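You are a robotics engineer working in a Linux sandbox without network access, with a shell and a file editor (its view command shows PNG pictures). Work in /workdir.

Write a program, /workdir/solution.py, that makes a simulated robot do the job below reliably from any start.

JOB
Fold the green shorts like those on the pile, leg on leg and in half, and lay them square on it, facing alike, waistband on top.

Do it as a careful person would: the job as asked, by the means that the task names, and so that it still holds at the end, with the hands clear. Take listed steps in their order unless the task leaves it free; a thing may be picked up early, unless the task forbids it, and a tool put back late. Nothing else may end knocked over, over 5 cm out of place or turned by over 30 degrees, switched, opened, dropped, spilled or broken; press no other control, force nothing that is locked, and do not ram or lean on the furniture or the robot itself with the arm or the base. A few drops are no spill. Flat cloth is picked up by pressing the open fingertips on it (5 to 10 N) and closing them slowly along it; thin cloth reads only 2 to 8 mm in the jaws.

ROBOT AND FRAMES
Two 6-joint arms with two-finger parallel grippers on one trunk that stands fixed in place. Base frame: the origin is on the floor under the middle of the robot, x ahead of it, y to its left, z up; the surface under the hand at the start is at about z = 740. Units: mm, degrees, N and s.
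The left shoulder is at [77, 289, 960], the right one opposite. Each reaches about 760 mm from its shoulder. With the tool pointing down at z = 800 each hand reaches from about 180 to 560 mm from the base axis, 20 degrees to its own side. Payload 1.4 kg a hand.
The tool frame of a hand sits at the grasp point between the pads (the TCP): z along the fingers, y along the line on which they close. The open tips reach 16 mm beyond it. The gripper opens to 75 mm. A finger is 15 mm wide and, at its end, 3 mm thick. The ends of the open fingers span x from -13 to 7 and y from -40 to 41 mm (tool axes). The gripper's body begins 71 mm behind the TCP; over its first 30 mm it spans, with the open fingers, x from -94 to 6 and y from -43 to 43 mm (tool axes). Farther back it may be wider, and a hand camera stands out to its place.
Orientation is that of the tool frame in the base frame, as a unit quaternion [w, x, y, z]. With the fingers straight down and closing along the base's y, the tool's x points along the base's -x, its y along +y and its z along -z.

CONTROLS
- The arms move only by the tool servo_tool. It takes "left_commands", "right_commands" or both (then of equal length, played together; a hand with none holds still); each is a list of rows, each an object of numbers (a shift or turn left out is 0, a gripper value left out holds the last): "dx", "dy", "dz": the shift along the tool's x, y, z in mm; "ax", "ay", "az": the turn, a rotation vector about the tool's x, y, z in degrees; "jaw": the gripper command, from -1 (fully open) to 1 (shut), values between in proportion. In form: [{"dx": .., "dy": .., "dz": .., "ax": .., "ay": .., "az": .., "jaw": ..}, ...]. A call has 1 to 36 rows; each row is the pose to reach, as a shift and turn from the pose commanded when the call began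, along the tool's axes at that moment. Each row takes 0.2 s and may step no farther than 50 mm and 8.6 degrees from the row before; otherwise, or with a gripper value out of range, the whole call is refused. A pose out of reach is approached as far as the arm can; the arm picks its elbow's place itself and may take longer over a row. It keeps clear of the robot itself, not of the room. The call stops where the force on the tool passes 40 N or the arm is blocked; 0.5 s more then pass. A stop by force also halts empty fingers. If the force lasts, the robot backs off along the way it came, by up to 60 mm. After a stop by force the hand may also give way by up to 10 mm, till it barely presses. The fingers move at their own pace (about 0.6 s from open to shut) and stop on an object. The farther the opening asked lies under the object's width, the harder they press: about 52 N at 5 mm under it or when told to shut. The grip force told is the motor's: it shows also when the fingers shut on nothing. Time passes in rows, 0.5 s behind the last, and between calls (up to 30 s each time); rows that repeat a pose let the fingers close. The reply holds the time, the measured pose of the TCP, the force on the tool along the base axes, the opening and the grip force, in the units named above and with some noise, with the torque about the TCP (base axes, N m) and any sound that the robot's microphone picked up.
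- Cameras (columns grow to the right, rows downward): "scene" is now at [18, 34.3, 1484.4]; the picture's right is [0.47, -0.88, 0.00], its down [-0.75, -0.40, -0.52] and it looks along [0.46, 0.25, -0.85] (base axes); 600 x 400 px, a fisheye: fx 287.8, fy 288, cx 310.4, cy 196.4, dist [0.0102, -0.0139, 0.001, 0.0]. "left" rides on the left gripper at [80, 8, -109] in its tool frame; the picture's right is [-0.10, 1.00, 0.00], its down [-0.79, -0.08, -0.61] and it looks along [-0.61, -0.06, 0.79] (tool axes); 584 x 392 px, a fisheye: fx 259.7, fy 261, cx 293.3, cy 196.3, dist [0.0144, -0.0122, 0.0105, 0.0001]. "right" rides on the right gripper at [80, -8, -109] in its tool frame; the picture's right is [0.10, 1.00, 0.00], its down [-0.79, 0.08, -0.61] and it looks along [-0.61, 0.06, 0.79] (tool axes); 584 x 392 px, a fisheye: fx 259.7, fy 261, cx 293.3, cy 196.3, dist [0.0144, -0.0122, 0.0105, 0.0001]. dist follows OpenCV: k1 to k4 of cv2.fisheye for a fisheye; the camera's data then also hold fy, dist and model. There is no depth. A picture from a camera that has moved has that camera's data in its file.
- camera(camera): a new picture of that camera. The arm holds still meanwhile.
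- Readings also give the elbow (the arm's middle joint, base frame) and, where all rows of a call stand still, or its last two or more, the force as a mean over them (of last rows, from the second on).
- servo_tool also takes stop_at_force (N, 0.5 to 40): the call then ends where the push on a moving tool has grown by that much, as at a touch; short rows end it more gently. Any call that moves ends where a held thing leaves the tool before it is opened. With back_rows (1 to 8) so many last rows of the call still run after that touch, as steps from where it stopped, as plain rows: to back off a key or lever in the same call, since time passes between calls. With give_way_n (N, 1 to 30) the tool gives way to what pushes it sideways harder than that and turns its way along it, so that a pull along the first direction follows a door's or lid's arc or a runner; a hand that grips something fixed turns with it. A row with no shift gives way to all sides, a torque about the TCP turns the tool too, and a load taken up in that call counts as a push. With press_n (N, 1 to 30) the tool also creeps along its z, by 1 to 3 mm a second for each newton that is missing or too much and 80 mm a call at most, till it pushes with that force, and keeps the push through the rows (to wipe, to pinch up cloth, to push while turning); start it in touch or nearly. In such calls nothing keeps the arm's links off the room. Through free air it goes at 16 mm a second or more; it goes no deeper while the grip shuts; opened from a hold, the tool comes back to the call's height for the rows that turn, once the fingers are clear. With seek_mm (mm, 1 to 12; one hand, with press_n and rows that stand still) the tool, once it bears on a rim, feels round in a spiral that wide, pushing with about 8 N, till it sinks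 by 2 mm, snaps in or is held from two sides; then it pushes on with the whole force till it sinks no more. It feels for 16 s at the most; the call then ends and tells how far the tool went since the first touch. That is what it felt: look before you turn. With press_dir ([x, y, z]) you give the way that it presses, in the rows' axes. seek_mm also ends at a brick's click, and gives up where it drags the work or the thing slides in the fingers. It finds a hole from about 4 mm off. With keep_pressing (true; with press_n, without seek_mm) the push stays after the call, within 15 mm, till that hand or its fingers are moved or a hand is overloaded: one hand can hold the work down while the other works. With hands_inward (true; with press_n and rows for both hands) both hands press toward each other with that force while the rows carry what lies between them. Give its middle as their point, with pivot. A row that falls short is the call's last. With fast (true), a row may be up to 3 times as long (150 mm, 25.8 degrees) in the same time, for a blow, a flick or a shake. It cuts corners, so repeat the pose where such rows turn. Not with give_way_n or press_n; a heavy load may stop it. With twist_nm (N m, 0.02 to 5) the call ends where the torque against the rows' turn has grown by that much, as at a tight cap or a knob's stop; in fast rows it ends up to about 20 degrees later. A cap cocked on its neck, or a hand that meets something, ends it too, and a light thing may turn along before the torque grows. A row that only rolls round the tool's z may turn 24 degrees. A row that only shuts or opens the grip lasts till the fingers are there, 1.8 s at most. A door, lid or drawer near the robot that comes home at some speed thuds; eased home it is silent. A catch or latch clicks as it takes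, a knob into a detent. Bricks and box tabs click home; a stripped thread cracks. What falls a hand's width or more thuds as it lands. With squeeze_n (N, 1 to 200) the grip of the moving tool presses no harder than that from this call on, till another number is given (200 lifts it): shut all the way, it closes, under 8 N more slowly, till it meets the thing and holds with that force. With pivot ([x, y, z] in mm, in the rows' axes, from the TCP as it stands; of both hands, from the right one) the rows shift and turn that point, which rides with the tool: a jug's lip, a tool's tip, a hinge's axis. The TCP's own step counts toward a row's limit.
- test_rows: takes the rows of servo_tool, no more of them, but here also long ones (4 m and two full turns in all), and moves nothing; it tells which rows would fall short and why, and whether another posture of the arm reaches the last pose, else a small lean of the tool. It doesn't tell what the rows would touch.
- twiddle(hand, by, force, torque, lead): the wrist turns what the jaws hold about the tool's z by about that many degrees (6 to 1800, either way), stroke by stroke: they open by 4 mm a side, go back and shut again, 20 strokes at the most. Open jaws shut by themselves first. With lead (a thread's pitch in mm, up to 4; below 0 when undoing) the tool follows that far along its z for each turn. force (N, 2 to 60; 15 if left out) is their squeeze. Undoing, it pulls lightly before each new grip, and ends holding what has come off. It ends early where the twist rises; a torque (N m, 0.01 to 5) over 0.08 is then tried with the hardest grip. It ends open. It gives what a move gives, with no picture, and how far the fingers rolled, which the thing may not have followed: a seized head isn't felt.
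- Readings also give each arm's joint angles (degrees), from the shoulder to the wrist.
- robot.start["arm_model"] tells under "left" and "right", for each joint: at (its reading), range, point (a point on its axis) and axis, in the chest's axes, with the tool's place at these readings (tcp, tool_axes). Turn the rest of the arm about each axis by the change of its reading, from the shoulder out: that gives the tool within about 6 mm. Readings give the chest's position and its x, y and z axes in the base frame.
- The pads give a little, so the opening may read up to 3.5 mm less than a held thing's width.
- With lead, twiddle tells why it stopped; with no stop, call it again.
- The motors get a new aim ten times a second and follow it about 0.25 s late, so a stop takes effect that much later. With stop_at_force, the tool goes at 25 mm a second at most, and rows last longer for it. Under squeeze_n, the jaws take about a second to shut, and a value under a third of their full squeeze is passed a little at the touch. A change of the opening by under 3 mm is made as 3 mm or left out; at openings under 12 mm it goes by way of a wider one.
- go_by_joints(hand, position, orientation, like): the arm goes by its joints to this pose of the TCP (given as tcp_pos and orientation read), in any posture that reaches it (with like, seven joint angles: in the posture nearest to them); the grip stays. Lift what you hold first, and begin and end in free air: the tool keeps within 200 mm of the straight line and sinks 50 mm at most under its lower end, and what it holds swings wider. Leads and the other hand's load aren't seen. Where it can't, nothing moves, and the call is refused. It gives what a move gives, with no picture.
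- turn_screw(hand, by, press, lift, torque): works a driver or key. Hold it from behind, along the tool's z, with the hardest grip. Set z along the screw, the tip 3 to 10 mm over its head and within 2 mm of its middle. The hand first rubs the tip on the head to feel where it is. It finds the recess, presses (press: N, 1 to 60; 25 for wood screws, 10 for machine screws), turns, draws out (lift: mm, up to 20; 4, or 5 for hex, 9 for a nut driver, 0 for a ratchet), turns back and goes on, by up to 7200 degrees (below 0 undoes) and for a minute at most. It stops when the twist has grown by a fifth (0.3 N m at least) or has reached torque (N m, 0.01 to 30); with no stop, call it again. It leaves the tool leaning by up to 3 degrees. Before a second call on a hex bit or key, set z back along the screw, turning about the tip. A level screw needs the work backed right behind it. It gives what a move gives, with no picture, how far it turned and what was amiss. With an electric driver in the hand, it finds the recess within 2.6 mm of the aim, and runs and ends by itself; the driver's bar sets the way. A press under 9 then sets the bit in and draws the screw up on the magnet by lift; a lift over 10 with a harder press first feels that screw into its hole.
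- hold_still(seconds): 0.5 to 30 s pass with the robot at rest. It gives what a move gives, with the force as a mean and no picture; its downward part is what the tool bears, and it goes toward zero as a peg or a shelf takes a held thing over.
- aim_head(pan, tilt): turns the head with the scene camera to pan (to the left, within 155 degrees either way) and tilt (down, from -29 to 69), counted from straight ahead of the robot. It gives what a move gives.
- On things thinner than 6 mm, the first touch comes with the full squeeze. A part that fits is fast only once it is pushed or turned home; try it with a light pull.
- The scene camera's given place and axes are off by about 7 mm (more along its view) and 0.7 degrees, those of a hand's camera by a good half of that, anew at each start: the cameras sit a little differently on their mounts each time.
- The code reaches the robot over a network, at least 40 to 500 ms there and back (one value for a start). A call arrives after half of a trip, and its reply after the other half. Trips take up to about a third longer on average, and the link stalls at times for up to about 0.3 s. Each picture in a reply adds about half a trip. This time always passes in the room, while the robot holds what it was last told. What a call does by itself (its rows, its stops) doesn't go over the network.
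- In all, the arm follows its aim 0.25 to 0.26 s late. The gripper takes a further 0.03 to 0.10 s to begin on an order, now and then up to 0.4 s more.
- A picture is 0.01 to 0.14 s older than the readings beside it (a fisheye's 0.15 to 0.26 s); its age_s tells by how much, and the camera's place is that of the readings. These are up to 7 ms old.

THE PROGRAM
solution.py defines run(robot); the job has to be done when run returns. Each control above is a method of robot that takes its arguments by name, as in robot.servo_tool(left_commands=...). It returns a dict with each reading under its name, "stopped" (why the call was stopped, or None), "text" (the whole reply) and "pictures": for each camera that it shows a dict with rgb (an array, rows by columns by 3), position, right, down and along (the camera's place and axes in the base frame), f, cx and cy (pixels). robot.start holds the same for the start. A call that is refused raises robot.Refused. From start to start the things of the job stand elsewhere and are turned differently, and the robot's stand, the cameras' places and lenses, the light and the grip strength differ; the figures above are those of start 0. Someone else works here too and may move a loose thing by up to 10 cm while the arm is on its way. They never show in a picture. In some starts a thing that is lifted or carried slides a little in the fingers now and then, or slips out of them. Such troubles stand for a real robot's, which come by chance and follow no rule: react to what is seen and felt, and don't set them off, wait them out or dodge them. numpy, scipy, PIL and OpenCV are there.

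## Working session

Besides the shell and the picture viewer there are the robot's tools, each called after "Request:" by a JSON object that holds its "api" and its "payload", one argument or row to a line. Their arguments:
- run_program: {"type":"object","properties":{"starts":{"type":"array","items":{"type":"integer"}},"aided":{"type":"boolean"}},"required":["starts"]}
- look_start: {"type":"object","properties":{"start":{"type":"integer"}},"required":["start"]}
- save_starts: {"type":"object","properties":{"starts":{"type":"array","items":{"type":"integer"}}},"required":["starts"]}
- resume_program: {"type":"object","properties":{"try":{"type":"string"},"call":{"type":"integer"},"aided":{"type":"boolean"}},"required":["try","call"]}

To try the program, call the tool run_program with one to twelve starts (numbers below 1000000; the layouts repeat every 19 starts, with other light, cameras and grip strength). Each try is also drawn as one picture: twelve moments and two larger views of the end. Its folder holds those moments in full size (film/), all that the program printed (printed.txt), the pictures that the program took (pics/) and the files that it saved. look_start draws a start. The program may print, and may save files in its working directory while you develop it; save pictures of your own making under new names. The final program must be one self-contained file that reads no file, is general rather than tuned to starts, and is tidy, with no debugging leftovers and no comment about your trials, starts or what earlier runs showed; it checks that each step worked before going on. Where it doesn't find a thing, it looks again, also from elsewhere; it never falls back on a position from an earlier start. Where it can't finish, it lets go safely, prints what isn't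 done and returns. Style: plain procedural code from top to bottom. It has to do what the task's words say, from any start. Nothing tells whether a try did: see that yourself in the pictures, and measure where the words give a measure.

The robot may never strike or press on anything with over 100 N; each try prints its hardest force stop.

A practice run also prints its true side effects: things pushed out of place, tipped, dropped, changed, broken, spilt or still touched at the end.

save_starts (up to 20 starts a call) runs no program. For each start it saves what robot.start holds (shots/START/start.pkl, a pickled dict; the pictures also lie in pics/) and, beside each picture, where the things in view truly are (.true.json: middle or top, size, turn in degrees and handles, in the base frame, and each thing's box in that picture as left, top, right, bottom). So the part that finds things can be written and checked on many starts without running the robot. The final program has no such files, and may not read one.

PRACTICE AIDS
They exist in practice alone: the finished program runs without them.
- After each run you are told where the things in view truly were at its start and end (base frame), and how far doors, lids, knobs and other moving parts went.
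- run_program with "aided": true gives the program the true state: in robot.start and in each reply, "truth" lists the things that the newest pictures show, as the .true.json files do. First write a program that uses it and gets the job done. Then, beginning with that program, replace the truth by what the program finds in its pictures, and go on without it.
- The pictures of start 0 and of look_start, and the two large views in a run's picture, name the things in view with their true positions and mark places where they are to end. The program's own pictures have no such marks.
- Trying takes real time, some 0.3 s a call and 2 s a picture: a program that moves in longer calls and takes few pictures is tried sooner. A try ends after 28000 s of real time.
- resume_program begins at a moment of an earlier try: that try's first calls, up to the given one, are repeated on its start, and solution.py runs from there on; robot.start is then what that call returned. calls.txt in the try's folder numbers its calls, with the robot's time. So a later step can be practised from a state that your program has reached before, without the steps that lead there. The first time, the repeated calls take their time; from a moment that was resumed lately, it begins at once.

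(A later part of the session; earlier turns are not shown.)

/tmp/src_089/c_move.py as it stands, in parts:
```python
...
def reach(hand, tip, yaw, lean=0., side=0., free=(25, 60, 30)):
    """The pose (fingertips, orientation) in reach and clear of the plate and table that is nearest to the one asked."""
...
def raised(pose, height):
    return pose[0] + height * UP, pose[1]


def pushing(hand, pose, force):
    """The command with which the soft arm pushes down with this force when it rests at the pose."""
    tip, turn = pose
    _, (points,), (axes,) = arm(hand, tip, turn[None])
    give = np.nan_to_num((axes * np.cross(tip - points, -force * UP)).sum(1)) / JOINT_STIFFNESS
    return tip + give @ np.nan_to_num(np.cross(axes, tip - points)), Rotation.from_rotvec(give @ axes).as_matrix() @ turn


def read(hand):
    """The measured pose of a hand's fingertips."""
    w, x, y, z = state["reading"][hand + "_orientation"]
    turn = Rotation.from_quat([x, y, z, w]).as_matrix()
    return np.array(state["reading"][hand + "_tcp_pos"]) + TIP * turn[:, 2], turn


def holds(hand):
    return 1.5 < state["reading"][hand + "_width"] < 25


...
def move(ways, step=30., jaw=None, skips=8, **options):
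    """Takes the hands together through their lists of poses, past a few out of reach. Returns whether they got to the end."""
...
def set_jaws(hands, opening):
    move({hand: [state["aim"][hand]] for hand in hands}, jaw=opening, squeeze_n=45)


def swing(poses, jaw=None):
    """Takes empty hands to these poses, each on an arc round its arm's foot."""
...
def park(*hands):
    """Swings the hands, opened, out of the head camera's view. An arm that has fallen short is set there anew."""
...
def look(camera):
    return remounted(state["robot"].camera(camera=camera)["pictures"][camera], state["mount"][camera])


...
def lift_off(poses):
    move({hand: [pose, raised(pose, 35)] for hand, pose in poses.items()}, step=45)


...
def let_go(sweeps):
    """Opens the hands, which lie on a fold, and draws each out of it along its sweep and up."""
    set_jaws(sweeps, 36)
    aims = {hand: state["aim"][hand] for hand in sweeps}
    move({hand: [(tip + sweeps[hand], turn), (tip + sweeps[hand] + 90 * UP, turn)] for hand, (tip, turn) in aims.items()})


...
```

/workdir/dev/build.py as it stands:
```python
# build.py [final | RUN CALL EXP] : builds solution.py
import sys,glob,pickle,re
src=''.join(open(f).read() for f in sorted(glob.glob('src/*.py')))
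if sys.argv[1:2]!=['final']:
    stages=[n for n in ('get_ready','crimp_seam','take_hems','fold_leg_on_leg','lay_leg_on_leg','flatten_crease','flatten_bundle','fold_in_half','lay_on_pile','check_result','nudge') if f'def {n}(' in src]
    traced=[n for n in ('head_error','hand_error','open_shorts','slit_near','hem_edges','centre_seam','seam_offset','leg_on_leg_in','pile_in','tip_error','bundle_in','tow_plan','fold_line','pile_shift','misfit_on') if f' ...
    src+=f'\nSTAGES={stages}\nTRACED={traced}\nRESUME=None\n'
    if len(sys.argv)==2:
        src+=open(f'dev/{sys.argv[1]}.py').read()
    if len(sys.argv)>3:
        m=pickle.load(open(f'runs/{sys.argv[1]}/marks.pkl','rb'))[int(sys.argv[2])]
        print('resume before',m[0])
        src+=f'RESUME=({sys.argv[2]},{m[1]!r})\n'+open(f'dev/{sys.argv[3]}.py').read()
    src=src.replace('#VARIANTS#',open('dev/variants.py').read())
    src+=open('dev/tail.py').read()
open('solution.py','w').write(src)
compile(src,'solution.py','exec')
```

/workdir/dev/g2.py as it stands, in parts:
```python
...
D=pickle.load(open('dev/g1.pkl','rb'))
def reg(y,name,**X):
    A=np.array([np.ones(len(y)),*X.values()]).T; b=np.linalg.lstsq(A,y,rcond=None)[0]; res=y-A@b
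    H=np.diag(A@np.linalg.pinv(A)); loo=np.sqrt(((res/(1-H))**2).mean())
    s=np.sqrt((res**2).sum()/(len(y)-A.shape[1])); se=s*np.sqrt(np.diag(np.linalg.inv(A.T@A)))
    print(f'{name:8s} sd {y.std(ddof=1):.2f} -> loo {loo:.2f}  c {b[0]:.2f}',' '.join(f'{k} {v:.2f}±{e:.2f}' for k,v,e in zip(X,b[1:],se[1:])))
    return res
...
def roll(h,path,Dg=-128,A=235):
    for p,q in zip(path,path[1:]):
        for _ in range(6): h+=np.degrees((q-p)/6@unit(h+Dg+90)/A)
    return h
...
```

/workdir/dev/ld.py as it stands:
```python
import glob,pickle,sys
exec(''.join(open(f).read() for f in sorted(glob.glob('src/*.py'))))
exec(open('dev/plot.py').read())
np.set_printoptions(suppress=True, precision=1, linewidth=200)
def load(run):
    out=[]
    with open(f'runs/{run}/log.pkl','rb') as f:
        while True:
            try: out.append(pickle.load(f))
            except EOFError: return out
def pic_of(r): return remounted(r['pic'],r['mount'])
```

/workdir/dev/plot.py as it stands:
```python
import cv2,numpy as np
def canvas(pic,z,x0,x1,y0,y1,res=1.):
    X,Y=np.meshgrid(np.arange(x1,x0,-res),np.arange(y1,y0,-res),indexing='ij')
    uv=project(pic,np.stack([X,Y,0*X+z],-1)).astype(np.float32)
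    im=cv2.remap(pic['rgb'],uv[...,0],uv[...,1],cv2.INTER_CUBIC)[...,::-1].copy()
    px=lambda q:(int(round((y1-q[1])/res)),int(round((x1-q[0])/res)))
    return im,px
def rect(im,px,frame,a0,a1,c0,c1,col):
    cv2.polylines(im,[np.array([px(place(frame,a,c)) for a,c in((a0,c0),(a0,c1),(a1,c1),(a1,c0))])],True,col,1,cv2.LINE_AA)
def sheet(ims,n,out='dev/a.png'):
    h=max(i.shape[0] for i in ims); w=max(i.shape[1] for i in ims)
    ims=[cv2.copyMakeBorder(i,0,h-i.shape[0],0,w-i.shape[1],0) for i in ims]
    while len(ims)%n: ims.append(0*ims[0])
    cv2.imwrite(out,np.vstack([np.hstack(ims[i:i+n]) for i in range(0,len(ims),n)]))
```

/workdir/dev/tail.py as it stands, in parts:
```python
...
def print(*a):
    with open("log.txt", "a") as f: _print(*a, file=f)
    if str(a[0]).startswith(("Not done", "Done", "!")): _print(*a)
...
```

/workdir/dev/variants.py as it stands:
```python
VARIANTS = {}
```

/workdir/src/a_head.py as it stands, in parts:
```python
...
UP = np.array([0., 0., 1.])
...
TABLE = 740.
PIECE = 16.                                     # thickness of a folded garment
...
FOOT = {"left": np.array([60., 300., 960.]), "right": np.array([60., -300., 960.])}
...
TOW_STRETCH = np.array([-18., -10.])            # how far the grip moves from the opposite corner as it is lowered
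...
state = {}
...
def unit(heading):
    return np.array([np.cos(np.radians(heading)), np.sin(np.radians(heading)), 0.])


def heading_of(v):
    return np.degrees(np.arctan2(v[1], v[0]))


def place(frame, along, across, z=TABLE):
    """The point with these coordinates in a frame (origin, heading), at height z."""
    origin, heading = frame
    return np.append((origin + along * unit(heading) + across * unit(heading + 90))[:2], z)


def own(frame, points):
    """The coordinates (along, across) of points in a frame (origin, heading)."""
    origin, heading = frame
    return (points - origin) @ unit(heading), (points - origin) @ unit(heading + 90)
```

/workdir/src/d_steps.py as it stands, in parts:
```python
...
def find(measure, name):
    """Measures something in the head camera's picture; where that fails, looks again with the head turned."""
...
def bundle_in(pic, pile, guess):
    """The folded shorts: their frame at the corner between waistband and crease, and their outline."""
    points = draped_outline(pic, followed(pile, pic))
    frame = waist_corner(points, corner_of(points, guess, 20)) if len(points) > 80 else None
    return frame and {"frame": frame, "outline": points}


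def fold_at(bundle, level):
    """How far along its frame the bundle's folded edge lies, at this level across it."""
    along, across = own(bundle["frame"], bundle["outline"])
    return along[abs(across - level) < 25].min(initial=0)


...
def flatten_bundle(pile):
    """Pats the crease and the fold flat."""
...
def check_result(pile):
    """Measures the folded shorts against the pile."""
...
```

```bash
cd /workdir && cat > dev/g3.py <<'E'
import sys; sys.argv.append('x')
exec(open('dev/g2.py').read())
import itertools
g=lambda f:np.array([f(r) for r in D],float)
pp=lambda r,p:own((r['fr'][0],r['fr'][1]-128),p)[1]   # perp (forward-right positive)
dg=lambda r,p:own((r['fr'][0],r['fr'][1]-128),p)[0]
def prev(r): return r['L'][r['k']-1]
def first_grip(r): return np.array(own(r['L'][0]['F'],r['L'][0]['tip']))
def model_mid(r):
    a=r['a']; grip=np.array(own(a['F'],a['tip']))+[144,146]+TOW_STRETCH; h=roll(a['F'][1],r['path'])
    return place((r['b']['tip'],h),*-grip)
X=dict(h0=g(lambda r:r['a']['F'][1]-r['fr'][1]), gp=g(lambda r:np.array(own(r['a']['F'],r['a']['tip']))@unit(-38)[:2]), gd=g(lambda r:np.array(own(r['a']['F'],r['a']['tip']))@unit(-128)[:2]),
 g0p=g(lambda r:first_grip(r)@unit(-38)[:2]), last=g(lambda r:(heading_of(r['a']['tip']-prev(r)['tip'])-r['a']['F'][1]+128+180)%360-180),
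 steer=g(lambda r:(heading_of(r['b']['tip']-r['a']['tip'])-r['a']['F'][1]+128+180)%360-180), dist=g(lambda r:np.linalg.norm((r['b']['tip']-r['a']['tip'])[:2])),
 pile=g(lambda r:r['fr'][1]), rad=g(lambda r:np.linalg.norm((r['b']['tip']-FOOT['right'])[:2])), az=g(lambda r:heading_of(r['b']['tip']-FOOT['right'])-r['fr'][1]),
 cp=g(lambda r:pp(r,r['a']['F'][0])), tp=g(lambda r:pp(r,r['a']['tip'])), ep=g(lambda r:pp(r,r['b']['tip'])),
 hdev=g(lambda r:np.mean([l['F'][1]-roll(k['F'][1],[k['tip'],l['tip']]) for k,l in zip(r['L'][1:r['k']],r['L'][2:r['k']+1]) ])),
 hlast=g(lambda r:r['a']['F'][1]-roll(prev(r)['F'][1],[prev(r)['tip'],r['a']['tip']])))
Y=dict(perp=g(lambda r:pp(r,r['b']['mid'])-pp(r,model_mid(r))), h=g(lambda r:r['b']['tw']-roll(r['a']['F'][1],r['path'])), diag=g(lambda r:dg(r,r['b']['mid'])-dg(r,model_mid(r))),
  mperp=g(lambda r:pp(r,model_mid(r))), tperp=g(lambda r:pp(r,r['b']['mid'])), fperp=g(lambda r:pp(r,r['e']['mid'])-pp(r,r['b']['mid'])))
def loo(y,ks):
    A=np.array([np.ones(len(y)),*[X[k] for k in ks]]).T; H=A@np.linalg.pinv(A); return np.sqrt((((y-H@y)/(1-np.diag(H)))**2).mean())
if __name__=='__main__':
  for name,y in Y.items():
    print('==',name,y.mean().round(1),y.std().round(1))
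    for n in (1,2,3):
        for ks in sorted(itertools.combinations(X,n),key=lambda ks:loo(y,ks))[:2]: reg(y,name,**{k:X[k] for k in ks})
  for r,*v in zip(D,*Y.values(),X['gp'],X['last'],X['steer'],X['hdev'],X['hlast']): print(f"{r['d']:13s}",np.round(v,1))
E
python3 dev/g3.py
```

```text
== perp -16.1 7.4
perp     sd 7.58 -> loo 6.52  c -3.55 ep 0.48±0.13
perp     sd 7.58 -> loo 6.93  c -11.69 last 0.20±0.07
perp     sd 7.58 -> loo 4.97  c -12.46 last 0.38±0.06 hlast -3.12±0.59
perp     sd 7.58 -> loo 6.17  c -13.02 gp 0.49±0.14 rad 0.04±0.01
perp     sd 7.58 -> loo 4.37  c -6.15 last 0.31±0.06 ep 0.28±0.09 hlast -2.69±0.54
perp     sd 7.58 -> loo 4.51  c 0.14 gp 0.29±0.11 last 0.33±0.06 hlast -2.86±0.54
== h 0.4 2.3
h        sd 2.39 -> loo 2.10  c -1.17 last -0.07±0.02
h        sd 2.39 -> loo 2.26  c 6.58 rad -0.01±0.00
h        sd 2.39 -> loo 1.87  c -4.87 last -0.12±0.02 tp -0.07±0.03
h        sd 2.39 -> loo 1.97  c -2.29 last -0.11±0.03 steer 0.10±0.04
h        sd 2.39 -> loo 1.90  c -2.38 last -0.14±0.03 steer 0.12±0.04 hlast 0.41±0.23
h        sd 2.39 -> loo 1.90  c -4.68 last -0.13±0.03 tp -0.07±0.03 hlast 0.13±0.23
== diag -1.1 6.0
diag     sd 6.16 -> loo 5.63  c -21.65 gp -0.44±0.12
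diag     sd 6.16 -> loo 5.88  c -28.00 g0p -0.50±0.18
diag     sd 6.16 -> loo 5.00  c -29.61 rad 0.04±0.01 ep -0.39±0.09
diag     sd 6.16 -> loo 5.12  c -34.62 gp -0.44±0.11 rad 0.03±0.01
diag     sd 6.16 -> loo 4.83  c -34.55 rad 0.05±0.01 ep -0.41±0.09 hlast -0.77±0.50
diag     sd 6.16 -> loo 4.91  c -19.10 dist -0.07±0.05 rad 0.04±0.01 ep -0.39±0.09
== mperp -2.8 6.7
mperp    sd 6.79 -> loo 3.84  c -3.52 cp 0.22±0.03
mperp    sd 6.79 -> loo 6.29  c -2.10 h0 -0.62±0.23
mperp    sd 6.79 -> loo 3.42  c -4.56 h0 0.64±0.19 cp 0.32±0.04
mperp    sd 6.79 -> loo 3.43  c 0.49 cp 0.21±0.02 tp 0.11±0.04
mperp    sd 6.79 -> loo 2.52  c -14.72 h0 4.99±0.84 steer 1.32±0.25 cp 0.81±0.10
mperp    sd 6.79 -> loo 2.67  c -10.33 gp -0.66±0.07 steer 1.09±0.09 tp 0.73±0.05
== tperp -18.9 10.4
tperp    sd 10.63 -> loo 8.26  c -19.82 cp 0.28±0.06
tperp    sd 10.63 -> loo 8.84  c -0.72 ep 0.70±0.17
tperp    sd 10.63 -> loo 6.49  c -4.67 cp 0.24±0.05 ep 0.58±0.12
tperp    sd 10.63 -> loo 7.33  c 2.67 steer 1.20±0.19 tp 0.69±0.12
tperp    sd 10.63 -> loo 5.71  c -20.02 steer 1.18±0.15 rad 0.06±0.01 tp 0.80±0.09
tperp    sd 10.63 -> loo 5.72  c -11.80 pile 0.41±0.10 ep 0.63±0.12 hlast -3.89±0.67
== fperp -2.4 2.5
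fperp    sd 2.52 -> loo 2.46  c 0.44 ep 0.11±0.05
fperp    sd 2.52 -> loo 2.48  c -8.30 rad 0.01±0.01
fperp    sd 2.52 -> loo 2.14  c 3.47 last 0.10±0.03 tp 0.10±0.03
fperp    sd 2.52 -> loo 2.22  c -11.75 rad 0.02±0.01 hlast -0.62±0.23
fperp    sd 2.52 -> loo 1.92  c 2.55 last 0.13±0.03 tp 0.08±0.03 hlast -0.63±0.24
fperp    sd 2.52 -> loo 2.01  c -9.68 az -0.14±0.03 tp 0.07±0.03 hlast -0.68±0.26
086_start10   [ -8.9  -2.6   7.6 -10.3 -19.3   0.2 -47.9  -8.5   4.7  -2.3  -1.7]
086_start13   [-16.1   0.3  -4.3  -8.4 -24.5  -0.9 -47.1 -43.9 -25.4  -6.4  -3.7]
086_start3    [-12.2  -3.   -4.2  -8.8 -21.   -0.  -45.4  -8.4   7.7  -2.9  -0.5]
086_start9    [-13.8   1.2  20.2 -12.2 -26.   -2.8 -65.4  -1.3   0.3   0.   -0.5]
088_start114  [-19.1   2.4  -1.  -10.7 -29.8  -2.9 -44.1  -7.6   6.5  -1.9  -1.3]
088_start118  [ -7.3   0.   -5.2 -11.3 -18.6  -4.7 -30.8 -10.1  15.2  -3.4  -1.6]
088_start119  [-28.3  -1.8   3.6  -9.7 -38.   -6.1 -54.6 -35.2  -3.4  -4.2  -1.1]
088_start121  [-12.3   1.    2.9 -12.5 -24.8  -4.1 -43.5 -19.4  16.9  -2.6   0.2]
088_start122  [-22.8   2.5  -7.  -11.2 -34.   -4.  -43.2 -39.6  -2.4  -2.2  -1.9]
088_start125  [-17.8   0.6   2.9 -11.1 -29.   -5.9 -49.3 -13.8  -0.6  -2.8   0.6]
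089_start126  [-20.    1.6   8.    3.5 -16.5  -2.2 -46.  -51.4 -18.7  -6.3  -2.5]
089_start128  [-19.3   5.9  -1.3   4.5 -14.8  -4.4 -55.6 -47.1   7.4  -7.   -3.4]
089_start129  [-29.6  -0.6  -3.6  -1.2 -30.8  -1.9 -61.4 -16.6  -4.5  -0.3   0.8]
089_start130  [-23.8  -0.4  -3.6  -0.8 -24.6  -0.8 -45.3 -11.9   3.9  -1.2   1.4]
089_start131  [-15.6   1.5  -2.5   5.4 -10.2  -2.3 -52.  -44.8  -4.6  -8.8  -5.3]
089_start132  [-21.3   4.   -1.3   1.3 -20.   -3.7 -48.7 -15.9  25.6  -4.4  -1.7]
090_start133  [ -6.7  -1.5  -8.9   2.4  -4.3   0.3 -33.9  -8.3   9.3  -2.   -1.3]
090_start134  [-19.2   2.7 -10.1   0.2 -19.   -6.7 -41.3 -17.    8.8  -1.7  -1.5]
090_start135  [ -5.1  -2.5  -5.2   1.7  -3.4   2.4 -30.1  -1.5  10.8  -3.6  -2.3]
090_start136  [ -8.2  -2.   -3.6  -0.5  -8.7  -1.1 -36.2  -7.9  10.9  -2.5  -2.1]
090_start137  [-28.    2.3  -5.5  -0.9 -28.9  -5.  -47.  -33.3  -8.2   0.6   1.4]
090_start139  [-24.1   1.3  -8.9  -3.6 -27.8  -2.  -44.  -47.  -16.9  -1.   -1.9]
090_start141  [-15.8   4.6  -0.6  -2.6 -18.4  -4.4 -45.4 -38.2   6.5  -2.5  -1.3]
090_start142  [  2.8  -3.1   1.7   5.7   8.5   3.4 -43.4  -2.4  10.   -1.1  -2.8]
090_start143  [-12.1  -3.    1.9   5.2  -6.8   0.8 -49.6   2.3  12.4  -2.8   0.4]
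090_start147  [-19.1   1.2   1.6   9.3  -9.8  -1.  -56.7 -46.7  -0.2  -4.8  -5.4]
090_start149  [-14.5  -0.9  -2.3  -7.  -21.4  -4.5 -43.9   4.5   7.7  -2.6   1.2]
090_start150  [-13.   -0.   -1.9   5.1  -7.8  -2.1 -45.5 -46.4  -3.4  -5.1  -4.5]
```

```bash
cd /workdir && cat > dev/g4.py <<'E'
import sys; sys.argv.append('x')
exec(open('dev/g2.py').read())
# per step on the table: steering, turn (true and seen), pivot slip
for r in D[-18:]:
    L=r['L'][:r['k']+2]; L=[l for i,l in enumerate(L) if i==0 or np.linalg.norm(l['tip']-L[i-1]['tip'])>5]
    out=[]
    for a,b in zip(L,L[1:]):
        path=[a['tip'],*[p for n,p in r['moves'] if a['n']<n<b['n']]]
        st=(heading_of(b['tip']-a['tip'])-(a['tw']+b['tw'])/2+128+180)%360-180
        hem=lambda l:heading_of(l['Q'][4]-l['mid'])
        out.append(f"{np.linalg.norm((b['tip']-a['tip'])[:2]):3.0f}/{st:3.0f}: {b['tw']-roll(a['tw'],path):4.1f} {hem(b)-hem(a)-(b['tw']-a['tw']):4.1f}")
    print(f"{r['d']:13s}",' | '.join(out))
E
python3 dev/g4.py
```

```text
089_start126  214/ 57:  4.3 -0.1 | 105/ 32: -6.4 -0.1 |  95/-30: -6.7 -0.3 | 102/-33: -12.6  1.2 |  71/-58: -1.6 -0.6 | 139/-16:  2.6 -0.3
089_start128  231/ 55:  4.0  0.1 | 120/  7: -9.3  0.2 |  97/-32: -10.0 -0.5 | 101/-60: -4.9  0.8 |  68/-56: -3.8  1.0 | 162/  1:  5.8  0.1
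089_start129  181/ 32: -1.6 -0.1 | 124/ -1: -3.4 -0.4 |  97/-24: -0.2  0.2 |  65/-16: -0.6  0.7 | 172/ -1:  0.9 -1.1
089_start130  196/ 49:  0.4 -0.5 | 130/  4: -5.5 -0.0 |  93/-39: -1.7 -0.1 |  62/-26: -1.6  0.3 |  67/-11:  1.5 -0.0 | 130/  4:  0.6 -0.1
089_start131  236/ 56:  6.0 -0.2 | 106/ 18: -9.2 -0.0 |  89/-34: -13.7 -0.4 |  95/-54: -9.2  1.6 |  71/-53: -5.6  0.3 | 126/ -5:  2.5  0.5
089_start132  195/ 51:  2.5 -0.5 | 120/-14: -6.9 -0.1 |  93/-56: -5.6  0.2 |  92/-47: -4.1  1.2 |  69/-20: -0.3 -0.3 | 135/ 17:  3.4  0.8
090_start133  215/ 56:  2.6 -0.3 | 136/  9: -7.3 -0.4 | 128/-57: -3.1 -0.3 |  91/-37: -2.2 -0.2 |  63/-10: -0.6  0.1 | 159/  8: -1.4 -0.1
090_start134  230/ 51:  5.3 -0.1 | 143/ -7: -5.7 -0.0 | 123/-53: -6.2  0.3 |  92/-41: -1.4 -0.2 |  67/-19: -2.3  1.6 | 168/  6:  3.7 -1.8
090_start135  254/ 57:  3.0 -1.0 | 147/ -7: -9.0  0.2 | 136/-20: -7.6 -0.1 |  98/-52: -3.7  0.2 |  64/-47: -2.8  0.6 |  64/ -2: -2.7  0.6 | 145/ 10: -1.8 -1.5
090_start136  224/ 57:  1.3 -1.2 | 144/  7: -9.3  0.3 | 122/-54: -4.4 -0.3 |  93/-37: -1.9  0.1 |  67/ -8: -1.2  0.3 | 165/ 10: -1.0 -1.0
090_start137  210/ 56:  5.5  0.1 | 116/  3: -6.1  0.0 | 121/-56:  0.0 -0.1 |  92/-59: -0.2  0.0 |  68/-35:  0.4  0.6 | 173/ -6:  3.5 -0.8
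090_start139  257/ 57:  8.4 -0.3 | 132/-16: -5.1  0.1 | 145/-31: -2.7 -0.2 |  93/-45: -5.0 -0.2 |  67/-56: -2.8  0.1 |  68/-52: -2.6  0.6 | 143/-13:  3.0 -0.0
090_start141  219/ 56:  4.4 -0.2 | 119/ 18: -6.3  0.3 | 128/-48: -6.2 -0.5 |  89/-60: -3.1  0.1 |  65/-45:  0.2 -0.2 | 168/  2:  4.1  0.4
090_start142  211/ 28: -0.8 -0.6 | 151/  4: -1.8 -0.0 |  94/-20: -0.3  0.3 |  93/-18: -0.4  0.4 |  56/ -4: -3.2  0.7 | 157/  9: -2.7 -1.4
090_start143  203/ 44: -4.1 -0.4 | 138/  7: -8.0  0.1 |  91/-22: -2.9 -0.8 |  63/-16: -1.4  0.2 |  68/  4:  1.1 -0.6 | 134/ 12: -2.7  0.6
090_start147  227/ 59:  2.8 -0.2 | 101/ 39: -4.8  0.2 | 132/-33: -12.4 -0.0 |  95/-55: -6.9  0.6 |  68/-54: -5.2  0.1 | 174/ -1:  2.2 -0.6
090_start149  193/ 49: -2.3 -0.3 | 127/  4: -7.9 -0.2 |  95/-35: -3.9 -0.3 |  62/-26: -1.9  0.5 |  68/  7:  1.0  0.1 | 137/  7: -0.3 -0.3
090_start150  231/ 56:  5.4 -0.4 | 115/ 29: -6.1  0.1 |  98/-42: -14.1 -0.4 |  90/-55: -9.4  1.5 |  66/-53: -3.8  0.2 | 128/ -3:  1.0 -0.4
```

```bash
cd /workdir && grep -l "nudge" dev/*.py /tmp/src_*/*.py runs/*/log.txt runs/*/*.py 2>/dev/null | head -20; ls runs/090_start142; cat dev/x*.py 2>/dev/null | head -0; ls dev | tr '\n' ' '
```

```text
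dev/build.py
dev/sc.py
calls.txt
film
film.png
log.pkl
log.txt
marks.pkl
pics
printed.txt
solution.py
a.png b.png b1.py b2.py b3.py b4.py b5.py b6.py b7.py b8.py b9.py build.py c.png c1.py c2.py cal.pkl cal.py col.py d1.py d2.py d3.py d4.py d5.py d6.py d7.py d8.py d9.py dry.py e1.py e10.py e11.py e12.py e13.py e14.py e15.py e16.py e17.py e18.py e19.py e2.py e20.py e21.py e22.py e23.py e24.py e3.py e30.py e31.py e4.py e5.py e6.py e7.py e8.py e9.py f1.pkl f1.py f2.py f3.py f4.py f5.py fa.py fin.py g.py g1.pkl g1.py g2.py g3.py g4.py h1.py hp.py hv.py hw.py hz.py k1.py kin.py last.py ld.py lib0.py lib1.py m_right.png m_scene.png mk.py mk12.sh montage.py ov.py p1.py p2.py p3.py p4.py pair.py plot.py pre.py raw.py sc.py show.py sk.py slack.py stg.py t.py t2.py t3.py tail.py tf.py top.py tow.pkl tow2.pkl tr.py tw.py tw2.py v1.py v2.py variants.py x1.py x10.py x12.in x12.py x13.py x14.py x15.py x16.py x2.py x3.py x4.py x5.py x6.py x7.py x8.py x9.py y1.py y2.py y3.py y4.py 
```

```bash
cd /workdir && cat > dev/z1.py <<'E'
def drag(spot, shift, yaw, force, opening):
    tip, turn = reach("right", spot, yaw, free=(30, 50, 0))
    swing({"right": (tip + 60 * UP, turn)}, jaw=opening)
    move({"right": [(tip + 20 * UP, turn), pushing("right", (tip, turn), force)]}, step=15)
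    goal = read("right")[0] + shift
    for _ in range(4):
        rest = (goal - read("right")[0]) * [1, 1, 0]
        if rest @ shift < 2 * np.linalg.norm(shift):
            break
        tip = tip + rest
        move({"right": [pushing("right", (tip, turn), force)]}, step=10)
    lift_off({"right": (read("right")[0], turn)})
    park("right")


def resumed(pile):
    fr = pile["frame"]; h = fr[1]
    look("scene")
    for a, c, direction, dist, force, opening in ((-40, 40, 150, 25, 6, 60), (-70, 50, 150, 15, 9, 60), (20, -20, -30, 20, 6, 60), (-20, 10, 150, 20, 4, 60)):
        print("! drag", a, c, direction, dist, force, opening)
        drag(place(fr, a, c, TABLE + 2 * PIECE + 7), dist * unit(h + direction), h + (direction + 180 + 120) % 180 - 120, force, opening)
        look("scene")
E
cat > dev/z0.py <<'E'
# z0.py RUN REF : looks of a resumed run in the pile's true frame
exec(open('dev/ld.py').read())
A=load(sys.argv[2]); T={t['name']:t for q in A for t in q['truth'] or []}
b=max([t for k,t in T.items() if k.startswith('folded')],key=lambda t:t['centre'][2]); fr=(np.array(b['centre'],float),b['yaw']+90); c=fr[0]; ims=[]
for r in load(glob.glob(f'runs/{sys.argv[1]}*')[0][5:]):
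    if r['cam']!='scene': continue
    t=[t for t in r['truth'] if t['name']=='green shorts'][0]; Q3=np.array([*t['own_corners'],t['neck'],*t['corners']],float); Q=np.array(own(fr,Q3)).T
    f=lambda q:' '.join(f'({a:.0f},{c:.0f})' for a,c in q)
    print('mid',f([own(fr,np.array(t['centre'],float))]),'hems',f(Q[:2]),'waist',f(Q[2:5]),'box',f(Q[5:7]),f'h {heading_of(Q3[4]-Q3[2])-90-fr[1]:.1f} a {Q[:,0].min():.0f}..{Q[:,0].max():.0f} c {Q[:,1].min():.0f}..{Q[:,1].max():.0f} top',t['top_z'])
    im,px=canvas(pic_of(r),782,c[0]-220,c[0]+220,c[1]-230,c[1]+230,1.0)
    im=np.clip(im*(215/np.percentile(im,90)),0,255).astype(np.uint8); rect(im,px,fr,-139,139,-158.5,158.5,(255,0,255)); ims.append(im)
sheet(ims,4)
E
python3 dev/build.py 090_start142 148 z1
```

```text
resume before flatten_bundle
```

Request:
{"api": "resume_program", "payload": {
  "try": "090_start142",
  "call": 148,
  "aided": true
}}

```text
start 142: the program ran to its end; ended at 354 s after 37 calls; force stops 0; side effects: none; picture: runs/091_start142/film.png
truly, at the start (base frame, mm): green shorts middle [459.0, -46.0, 743.0], its own corners (two of the hem, then the upper outer ends) [[257.0, 295.0, 746.0], [188.0, -335.0, 746.0], [678.0, -269.0, 747.0], [720.0, 122.0, 751.0]], the middle of its top edge [700.0, -72.0, 742.0], 100% lying open
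truly, at the end (base frame, mm): green shorts middle [414.0, -728.0, 781.0], its own corners (two of the hem, then the upper outer ends) [[556.0, -847.0, 767.0], [535.0, -858.0, 757.0], [578.0, -715.0, 777.0], [567.0, -697.0, 757.0]], the middle of its top edge [489.0, -543.0, 785.0], 32% lying open; folded beige shorts middle [405.0, -728.0, 764.0], turned -64.0 degrees; folded blue shorts middle [387.0, -715.0, 748.0], turned -67.0 degrees
truly, parts that move: radio volume knob turns from 0 (shut) to 270 (open) degrees: 0 at the start, 0 to 0 on the way, 0 at the end; radio tuning knob turns from 0 (shut) to 270 (open) degrees: 0 at the start, 0 to 0 on the way, 0 at the end
! drag -40 40 150 25 6 60
! drag -70 50 150 15 9 60
! drag 20 -20 -30 20 6 60
! drag -20 10 150 20 4 60
```

```bash
cd /workdir; python3 dev/z0.py 091 090_start142; grep -v TRUTH runs/091*/log.txt | cut -c1-160
```

```text
mid (10,-5) hems (85,-173) (60,-174) waist (166,-66) (158,-44) (161,129) box (-111,108) (-111,-165) h 1.5 a -111..166 c -174..129 top 809.0
mid (7,-2) hems (84,-172) (60,-174) waist (161,-58) (160,-40) (153,133) box (-112,109) (-111,-165) h 2.3 a -112..161 c -174..133 top 808.0
mid (7,-2) hems (84,-172) (60,-174) waist (161,-58) (160,-40) (153,134) box (-112,109) (-111,-165) h 2.2 a -112..161 c -174..134 top 808.0
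mid (10,-5) hems (84,-173) (60,-174) waist (164,-65) (158,-41) (157,129) box (-110,108) (-111,-165) h 2.1 a -111..164 c -174..129 top 811.0
mid (8,-4) hems (84,-173) (60,-174) waist (161,-64) (159,-43) (157,129) box (-112,109) (-111,-165) h 1.4 a -112..161 c -174..129 top 808.0
 149 look#0 scene
! drag -40 40 150 25 6 60
 150 servo t=295.7 [5s] R [ 350 -709  844] [-2  8 -1] F=[-4  5  0] M=0.01 w=60.1 g=0  
 151 servo t=297.8 [7s] R [ 351 -707  783] [-1  2  0] F=[ 1 -1  9] M=0.16 w=59.8 g=0  
 152 servo t=299.2 [13s] R [ 345 -708  784] [ 0  5 -2] F=[ 4 -3  8] M=0.05 w=60.1 g=0  
 153 servo t=300.5 [12s] R [ 339 -708  785] [ 0  7 -2] F=[ 6 -2  8] M=-0.03 w=60.1 g=0  
 154 servo t=301.7 [12s] R [ 330 -708  785] [ 1  8 -2] F=[ 6 -2  8] M=-0.04 w=60.1 g=1  
 155 servo t=302.7 [9s] R [ 328 -708  785] [ 1  8 -3] F=[ 6 -2  7] M=-0.06 w=60.1 g=0  
 156 servo t=304.2 [10s] R [ 330 -708  824] [-1  4  0] F=[-1  2 -1] M=0.01 w=60.1 g=0  
 157 servo t=307.4 [5s] R [  92 -595  997] [-74   0   0] F=[ 0 -2 -1] M=-0.02 w=74.9 g=0  
 158 look#1 scene
! drag -70 50 150 15 9 60
 159 servo t=310.6 [3s] R [ 320 -716  843] [-4  3 -1] F=[ 0 -2 -1] M=0.02 w=60.5 g=0  
 160 servo t=313.4 [11s] R [ 320 -709  782] [-3  0  0] F=[ 0  0 10] M=0.25 w=60.5 g=0  
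 161 servo t=314.6 [8s] R [ 316 -710  782] [-3  0 -1] F=[ 4 -2 11] M=0.13 w=60.5 g=0  
 162 servo t=315.8 [9s] R [ 315 -710  783] [-2  2 -1] F=[ 4 -1 10] M=0.11 w=60.5 g=0  
 163 servo t=317.1 [8s] R [ 312 -710  783] [-2  4 -2] F=[ 5 -1  9] M=0.10 w=60.5 g=0  
 164 servo t=318.3 [10s] R [ 311 -711  784] [-2  6 -2] F=[ 6 -1 10] M=0.09 w=60.5 g=0  
 165 servo t=320.3 [12s] R [ 314 -712  824] [-3  1  0] F=[ 0 -1  0] M=0.02 w=60.5 g=0  
 166 servo t=323.0 [4s] R [  93 -594  997] [-74   0   0] F=[ 2 -2  1] M=0.02 w=74.5 g=0  
 167 look#2 scene
! drag 20 -20 -30 20 6 60
 168 servo t=326.5 [4s] R [ 430 -736  844] [-9 30 -1] F=[ 2 -3  0] M=-0.03 w=59.8 g=0  
 169 servo t=328.7 [10s] R [ 430 -736  789] [-9 25  0] F=[ 1 -1 12] M=0.20 w=59.8 g=0  
 170 servo t=330.2 [14s] R [ 434 -735  789] [-10  26   0] F=[-3  2 11] M=0.24 w=59.4 g=0  
 171 servo t=331.5 [23s] R [ 443 -738  790] [-10  26  -2] F=[-7  5  9] M=0.05 w=59.8 g=0  
 172 servo t=332.8 [34s] R [ 445 -738  789] [-11  27  -2] F=[-6  3 14] M=0.10 w=59.8 g=0  
 173 servo t=333.9 [30s] R [ 447 -738  789] [-11  28  -2] F=[-7  4 10] M=0.02 w=59.8 g=0  
 174 servo t=335.3 [46s] R [ 444 -736  808] [-9 29 -1] F=[ 1 -1 -1] M=0.00 w=59.8 g=0  
 175 servo t=338.3 [12s] R [  93 -594  997] [-74   0   0] F=[ 1 -3  1] M=-0.01 w=74.9 g=0  
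 176 look#3 scene
! drag -20 10 150 20 4 60
 177 servo t=342.1 [5s] R [ 379 -724  844] [-4 20 -1] F=[-3  4  0] M=0.03 w=59.8 g=0  
 178 servo t=344.2 [14s] R [ 380 -723  788] [-4 15  0] F=[-3  4  4] M=0.09 w=59.8 g=0  
 179 servo t=345.4 [20s] R [ 376 -725  788] [-3 17 -1] F=[ 3 -1  7] M=0.09 w=59.8 g=0  
 180 servo t=346.6 [20s] R [ 372 -725  789] [-1 19 -2] F=[ 6 -4  5] M=0.02 w=59.8 g=0  
 181 servo t=347.9 [26s] R [ 364 -724  789] [-1 20 -2] F=[ 6 -2  6] M=0.04 w=59.8 g=0  
 182 servo t=348.9 [19s] R [ 361 -724  789] [-1 20 -3] F=[ 6 -2  7] M=-0.01 w=59.8 g=0  
 183 servo t=350.4 [24s] R [ 363 -724  825] [-3 16  0] F=[-3  5 -1] M=0.05 w=59.8 g=0  
 184 servo t=353.8 [14s] R [  92 -593  998] [-74   0   1] F=[ 1 -3  2] M=0.01 w=74.9 g=0  
 185 look#4 scene
```

View /workdir/dev/a.png

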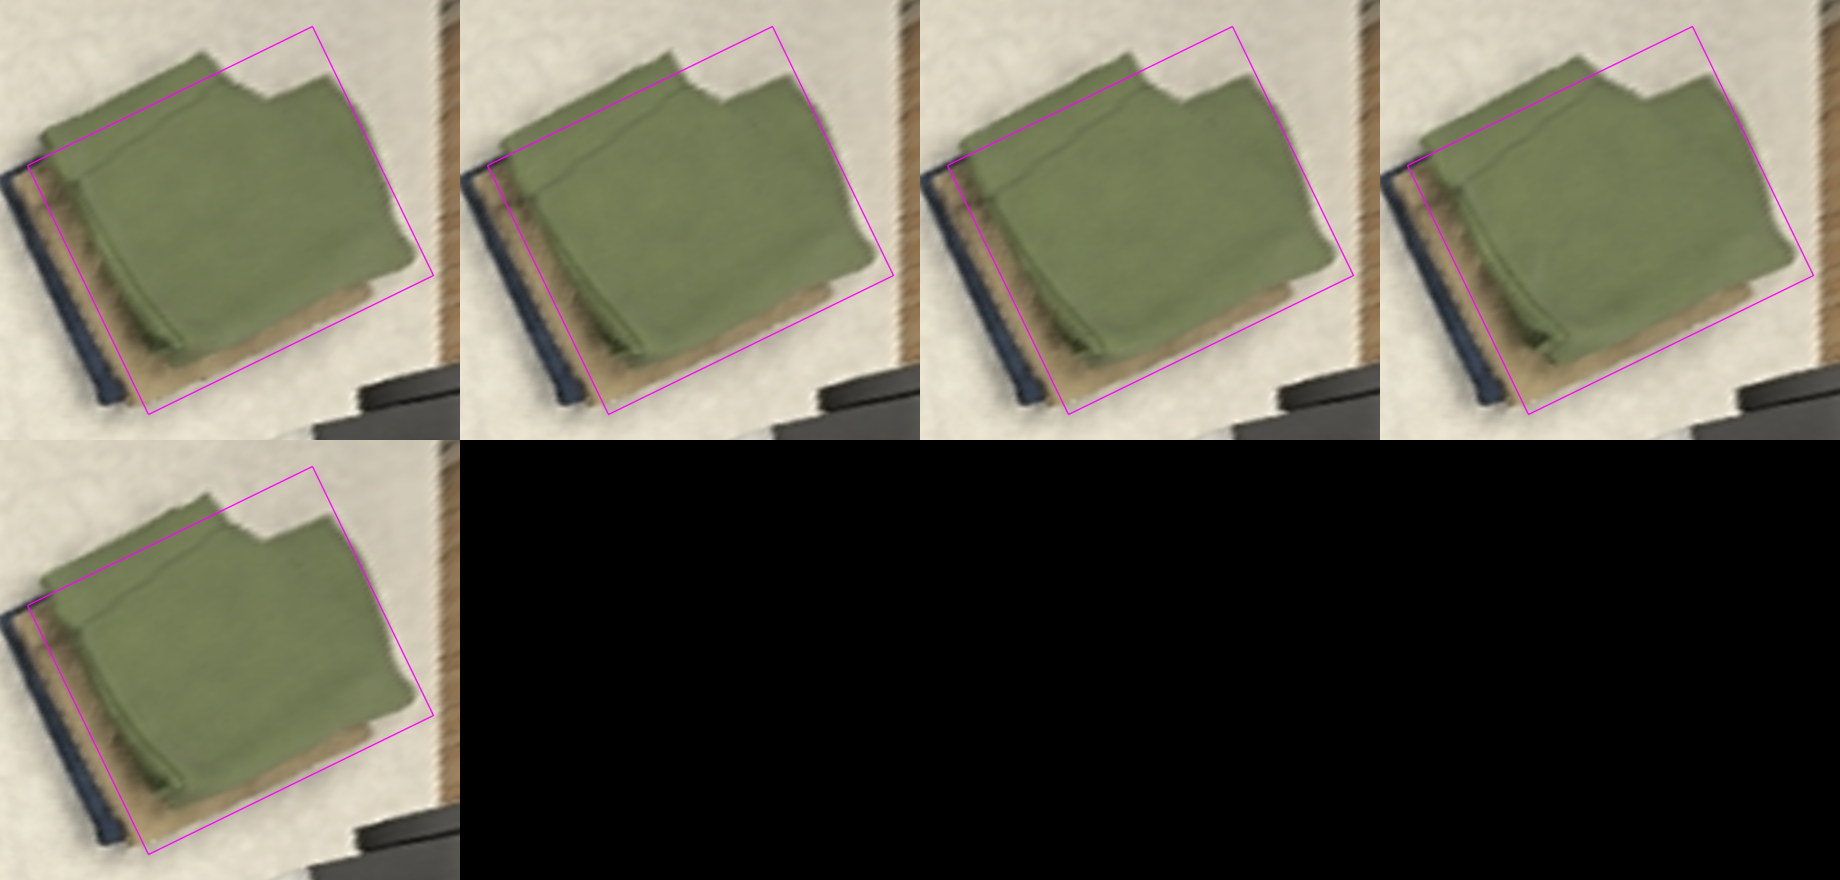

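```bash
cd /workdir && cat > dev/z2.py <<'E'
def take_fold(bundle, level, floor, side=40, depth=22, opening=55):
    frame = bundle["frame"]; heading = frame[1]
    poses = [reach("right", place(frame, fold_at(bundle, level) + along, level, floor + opening / 2 * np.sin(np.radians(side))), heading - 90, 0, side, free=(20, 50, 15))
             for along in (-12, depth)]
    swing({"right": raised(poses[0], 70)}, jaw=opening)
    move({"right": [raised(poses[0], 20), *[pushing("right", pose, 3) for pose in poses], pushing("right", poses[1], 3)]}, step=15)
    look("right")
    set_jaws(["right"], 0)
    move({"right": [raised(poses[1], 12)]}, jaw=0, squeeze_n=200)
    return holds("right")


def resumed(pile):
    fr = pile["frame"]; h = fr[1]
    bundle = find(lambda pic: bundle_in(pic, pile, h), "x")
    print("!", take_fold(bundle, -55, TABLE + 2 * PIECE))
    look("scene")
    for _ in range(2):
        tip, turn = state["aim"]["right"]
        move({"right": [(tip + 16 * unit(h + 143), turn)]}, step=15)
        look("scene")
    let_go({"right": 22 * unit(h + 180)})
    park("right")
    flatten_bundle(pile)
    check_result(pile)
E
python3 dev/build.py 090_start142 148 z2
```

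```text
resume before flatten_bundle
```

Request:
{"api": "resume_program", "payload": {
  "try": "090_start142",
  "call": 148,
  "aided": true
}}

```text
start 142: the program ran to its end; ended at 341 s after 22 calls; force stops 0; side effects: none; picture: runs/092_start142/film.png
truly, at the start (base frame, mm): green shorts middle [459.0, -46.0, 743.0], its own corners (two of the hem, then the upper outer ends) [[257.0, 295.0, 746.0], [188.0, -335.0, 746.0], [678.0, -269.0, 747.0], [720.0, 122.0, 751.0]], the middle of its top edge [700.0, -72.0, 742.0], 100% lying open
truly, at the end (base frame, mm): green shorts middle [421.0, -721.0, 780.0], its own corners (two of the hem, then the upper outer ends) [[555.0, -852.0, 782.0], [538.0, -869.0, 770.0], [585.0, -715.0, 791.0], [581.0, -703.0, 768.0]], the middle of its top edge [510.0, -537.0, 781.0], 33% lying open; folded beige shorts middle [421.0, -727.0, 764.0], turned -68.0 degrees; folded blue shorts middle [404.0, -715.0, 748.0], turned -70.0 degrees
truly, parts that move: radio volume knob turns from 0 (shut) to 270 (open) degrees: 0 at the start, 0 to 0 on the way, 0 at the end; radio tuning knob turns from 0 (shut) to 270 (open) degrees: 0 at the start, 0 to 0 on the way, 0 at the end
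! True
Not done: the shorts are not square on the pile: their edges lie [ 32. -21. -10.  14.] mm beyond it (far, near, left, right)
```

```bash
cd /workdir; python3 dev/z0.py 092 090_start142; cut -c1-200 runs/092*/log.txt | head -40; python3 - <<'E'
exec(open('dev/ld.py').read())
L=[r for r in load('092_start142') if r['cam']=='right']
cv2.imwrite('dev/b.png',cv2.resize(L[0]['pic']['rgb'][...,::-1].copy(),None,fx=2,fy=2))
E
```

```text
mid (10,-5) hems (85,-173) (60,-174) waist (166,-66) (158,-44) (161,129) box (-111,108) (-111,-165) h 1.5 a -111..166 c -174..129 top 809.0
mid (27,-11) hems (89,-184) (65,-184) waist (177,-83) (172,-60) (187,111) box (-79,110) (-105,-163) h -2.7 a -105..187 c -184..111 top 805.0
mid (26,-9) hems (88,-184) (65,-185) waist (175,-81) (174,-61) (186,111) box (-82,115) (-106,-162) h -3.3 a -106..186 c -185..115 top 808.0
mid (17,-2) hems (80,-177) (58,-185) waist (164,-70) (170,-56) (179,118) box (-92,124) (-115,-153) h -4.5 a -115..179 c -185..124 top 807.0
mid (18,-2) hems (80,-177) (58,-185) waist (166,-73) (170,-56) (180,117) box (-91,122) (-114,-154) h -4.1 a -114..180 c -185..122 top 806.0
mid (17,-1) hems (80,-177) (58,-185) waist (167,-67) (169,-55) (178,126) box (-90,123) (-114,-154) h -3.2 a -114..178 c -185..126 top 803.0
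 149 look#0 scene
        TRUTH green shorts {'centre': [416, -728, 781], 'top_z': 809, 'own_corners': [[557, -846, 767], [535, -858, 757], [583, -715, 772], [566, -698, 755]], 'neck': [493, -542, 787]}
        TRUTH folded beige shorts {'centre': [405, -728, 764], 'yaw': -64}
        TRUTH folded blue shorts {'centre': [387, -715, 748], 'yaw': -67}
      bundle_in {'frame': [[488.3, -532.2, 0.0], 27.6]}
 150 servo t=294.8 [4s] R [ 257 -716  864] [-63   8  40] F=[-1  6  0] M=0.01 w=55.1 g=0  
 151 servo t=297.8 [27s] R [ 273 -706  788] [-62   1  36] F=[-3  0  1] M=0.10 w=55.1 g=0  
 152 look#1 right
        TRUTH green shorts {'centre': [431, -727, 780], 'top_z': 808, 'own_corners': [[564, -853, 763], [542, -865, 754], [599, -725, 762], [583, -707, 747]], 'neck': [520, -546, 782]}
        TRUTH folded beige shorts {'centre': [419, -727, 762], 'yaw': -67}
        TRUTH folded blue shorts {'centre': [403, -715, 748], 'yaw': -70}
 153 servo t=300.7 [43s] R [ 284 -701  783] [-62   1  38] F=[-1 -3  2] M=-0.01 w=3.2 g=54  
 154 servo t=301.8 [13s] R [ 286 -698  790] [-62   0  39] F=[ 0 -1  0] M=0.00 w=3.2 g=54  
! True
 155 look#2 scene
        TRUTH green shorts {'centre': [434, -726, 780], 'top_z': 805, 'own_corners': [[566, -854, 767], [544, -865, 757], [601, -725, 770], [586, -707, 752]], 'neck': [524, -546, 786]}
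        TRUTH folded beige shorts {'centre': [421, -727, 764], 'yaw': -68}
        TRUTH folded blue shorts {'centre': [404, -715, 748], 'yaw': -70}
 156 servo t=303.5 [18s] R [ 278 -696  794] [-62   0  40] F=[ 2 -3 -1] M=0.02 w=3.2 g=53  
 157 look#3 scene
        TRUTH green shorts {'centre': [432, -725, 780], 'top_z': 808, 'own_corners': [[565, -855, 770], [545, -866, 759], [598, -724, 781], [588, -707, 755]], 'neck': [524, -547, 787]}
 158 servo t=305.2 [20s] R [ 264 -692  794] [-62   0  40] F=[ 1 -4  0] M=-0.02 w=3.2 g=54  
 159 look#4 scene
        TRUTH green shorts {'centre': [421, -722, 781], 'top_z': 807, 'own_corners': [[555, -852, 783], [538, -869, 770], [583, -719, 800], [582, -704, 770]], 'neck': [514, -544, 791]}
 160 servo t=306.9 [18s] R [ 261 -691  795] [-62   0  40] F=[ 0 -1  0] M=-0.03 w=36.0 g=0  
 161 servo t=308.7 [8s] R [ 237 -702  886] [-64   7  40] F=[0 0 0] M=0.03 w=36.0 g=0  
 162 servo t=310.7 [2s] R [  89 -595  998] [-75   0   0] F=[ 0 -1  1] M=-0.07 w=74.9 g=0  
===== flatten_bundle after call 162
 163 look#5 scene
        TRUTH green shorts {'centre': [422, -722, 781], 'top_z': 806, 'own_corners': [[555, -852, 782], [538, -869, 770], [586, -721, 793], [582, -704, 768]], 'neck': [515, -544, 788]}
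      bundle_in {'frame': [[516.0, -531.0, 0.0], 22.7]}
 164 servo t=315.2 [6s] R [ 499 -560  851] [22 12 -1] F=[-5  4  0] M=0.00 w=15.8 g=0  
 165 servo t=323.2 [70s] R [ 338 -623  779] [22  0  0] F=[1 0 8] M=-0.01 w=15.8 g=0  
 166 servo t=327.1 [48s] R [ 281 -644  813] [23  0  1] F=[-1  0 -1] M=0.07 w=15.8 g=0  
 167 servo t=330.3 [4s] R [ 297 -700  851] [-67   1   0] F=[-2  5 -1] M=-0.01 w=15.8 g=0  
 168 servo t=338.0 [67s] R [ 339 -804  830] [-68  24   1] F=[ 1 -2  0] M=0.03 w=15.8 g=0  
 169 servo t=340.6 [3s] R [  93 -594  997] [-75   0   0] F=[ 1 -3  2] M=-0.01 w=74.9 g=0  
===== check_result after call 169
 170 look#6 scene
        TRUTH green shorts {'centre': [421, -721, 780], 'top_z': 803, 'own_corners': [[555, -852, 782], [538, -869, 770], [585, -715, 791], [581, -703, 768]], 'neck': [510, -537, 781]}
```

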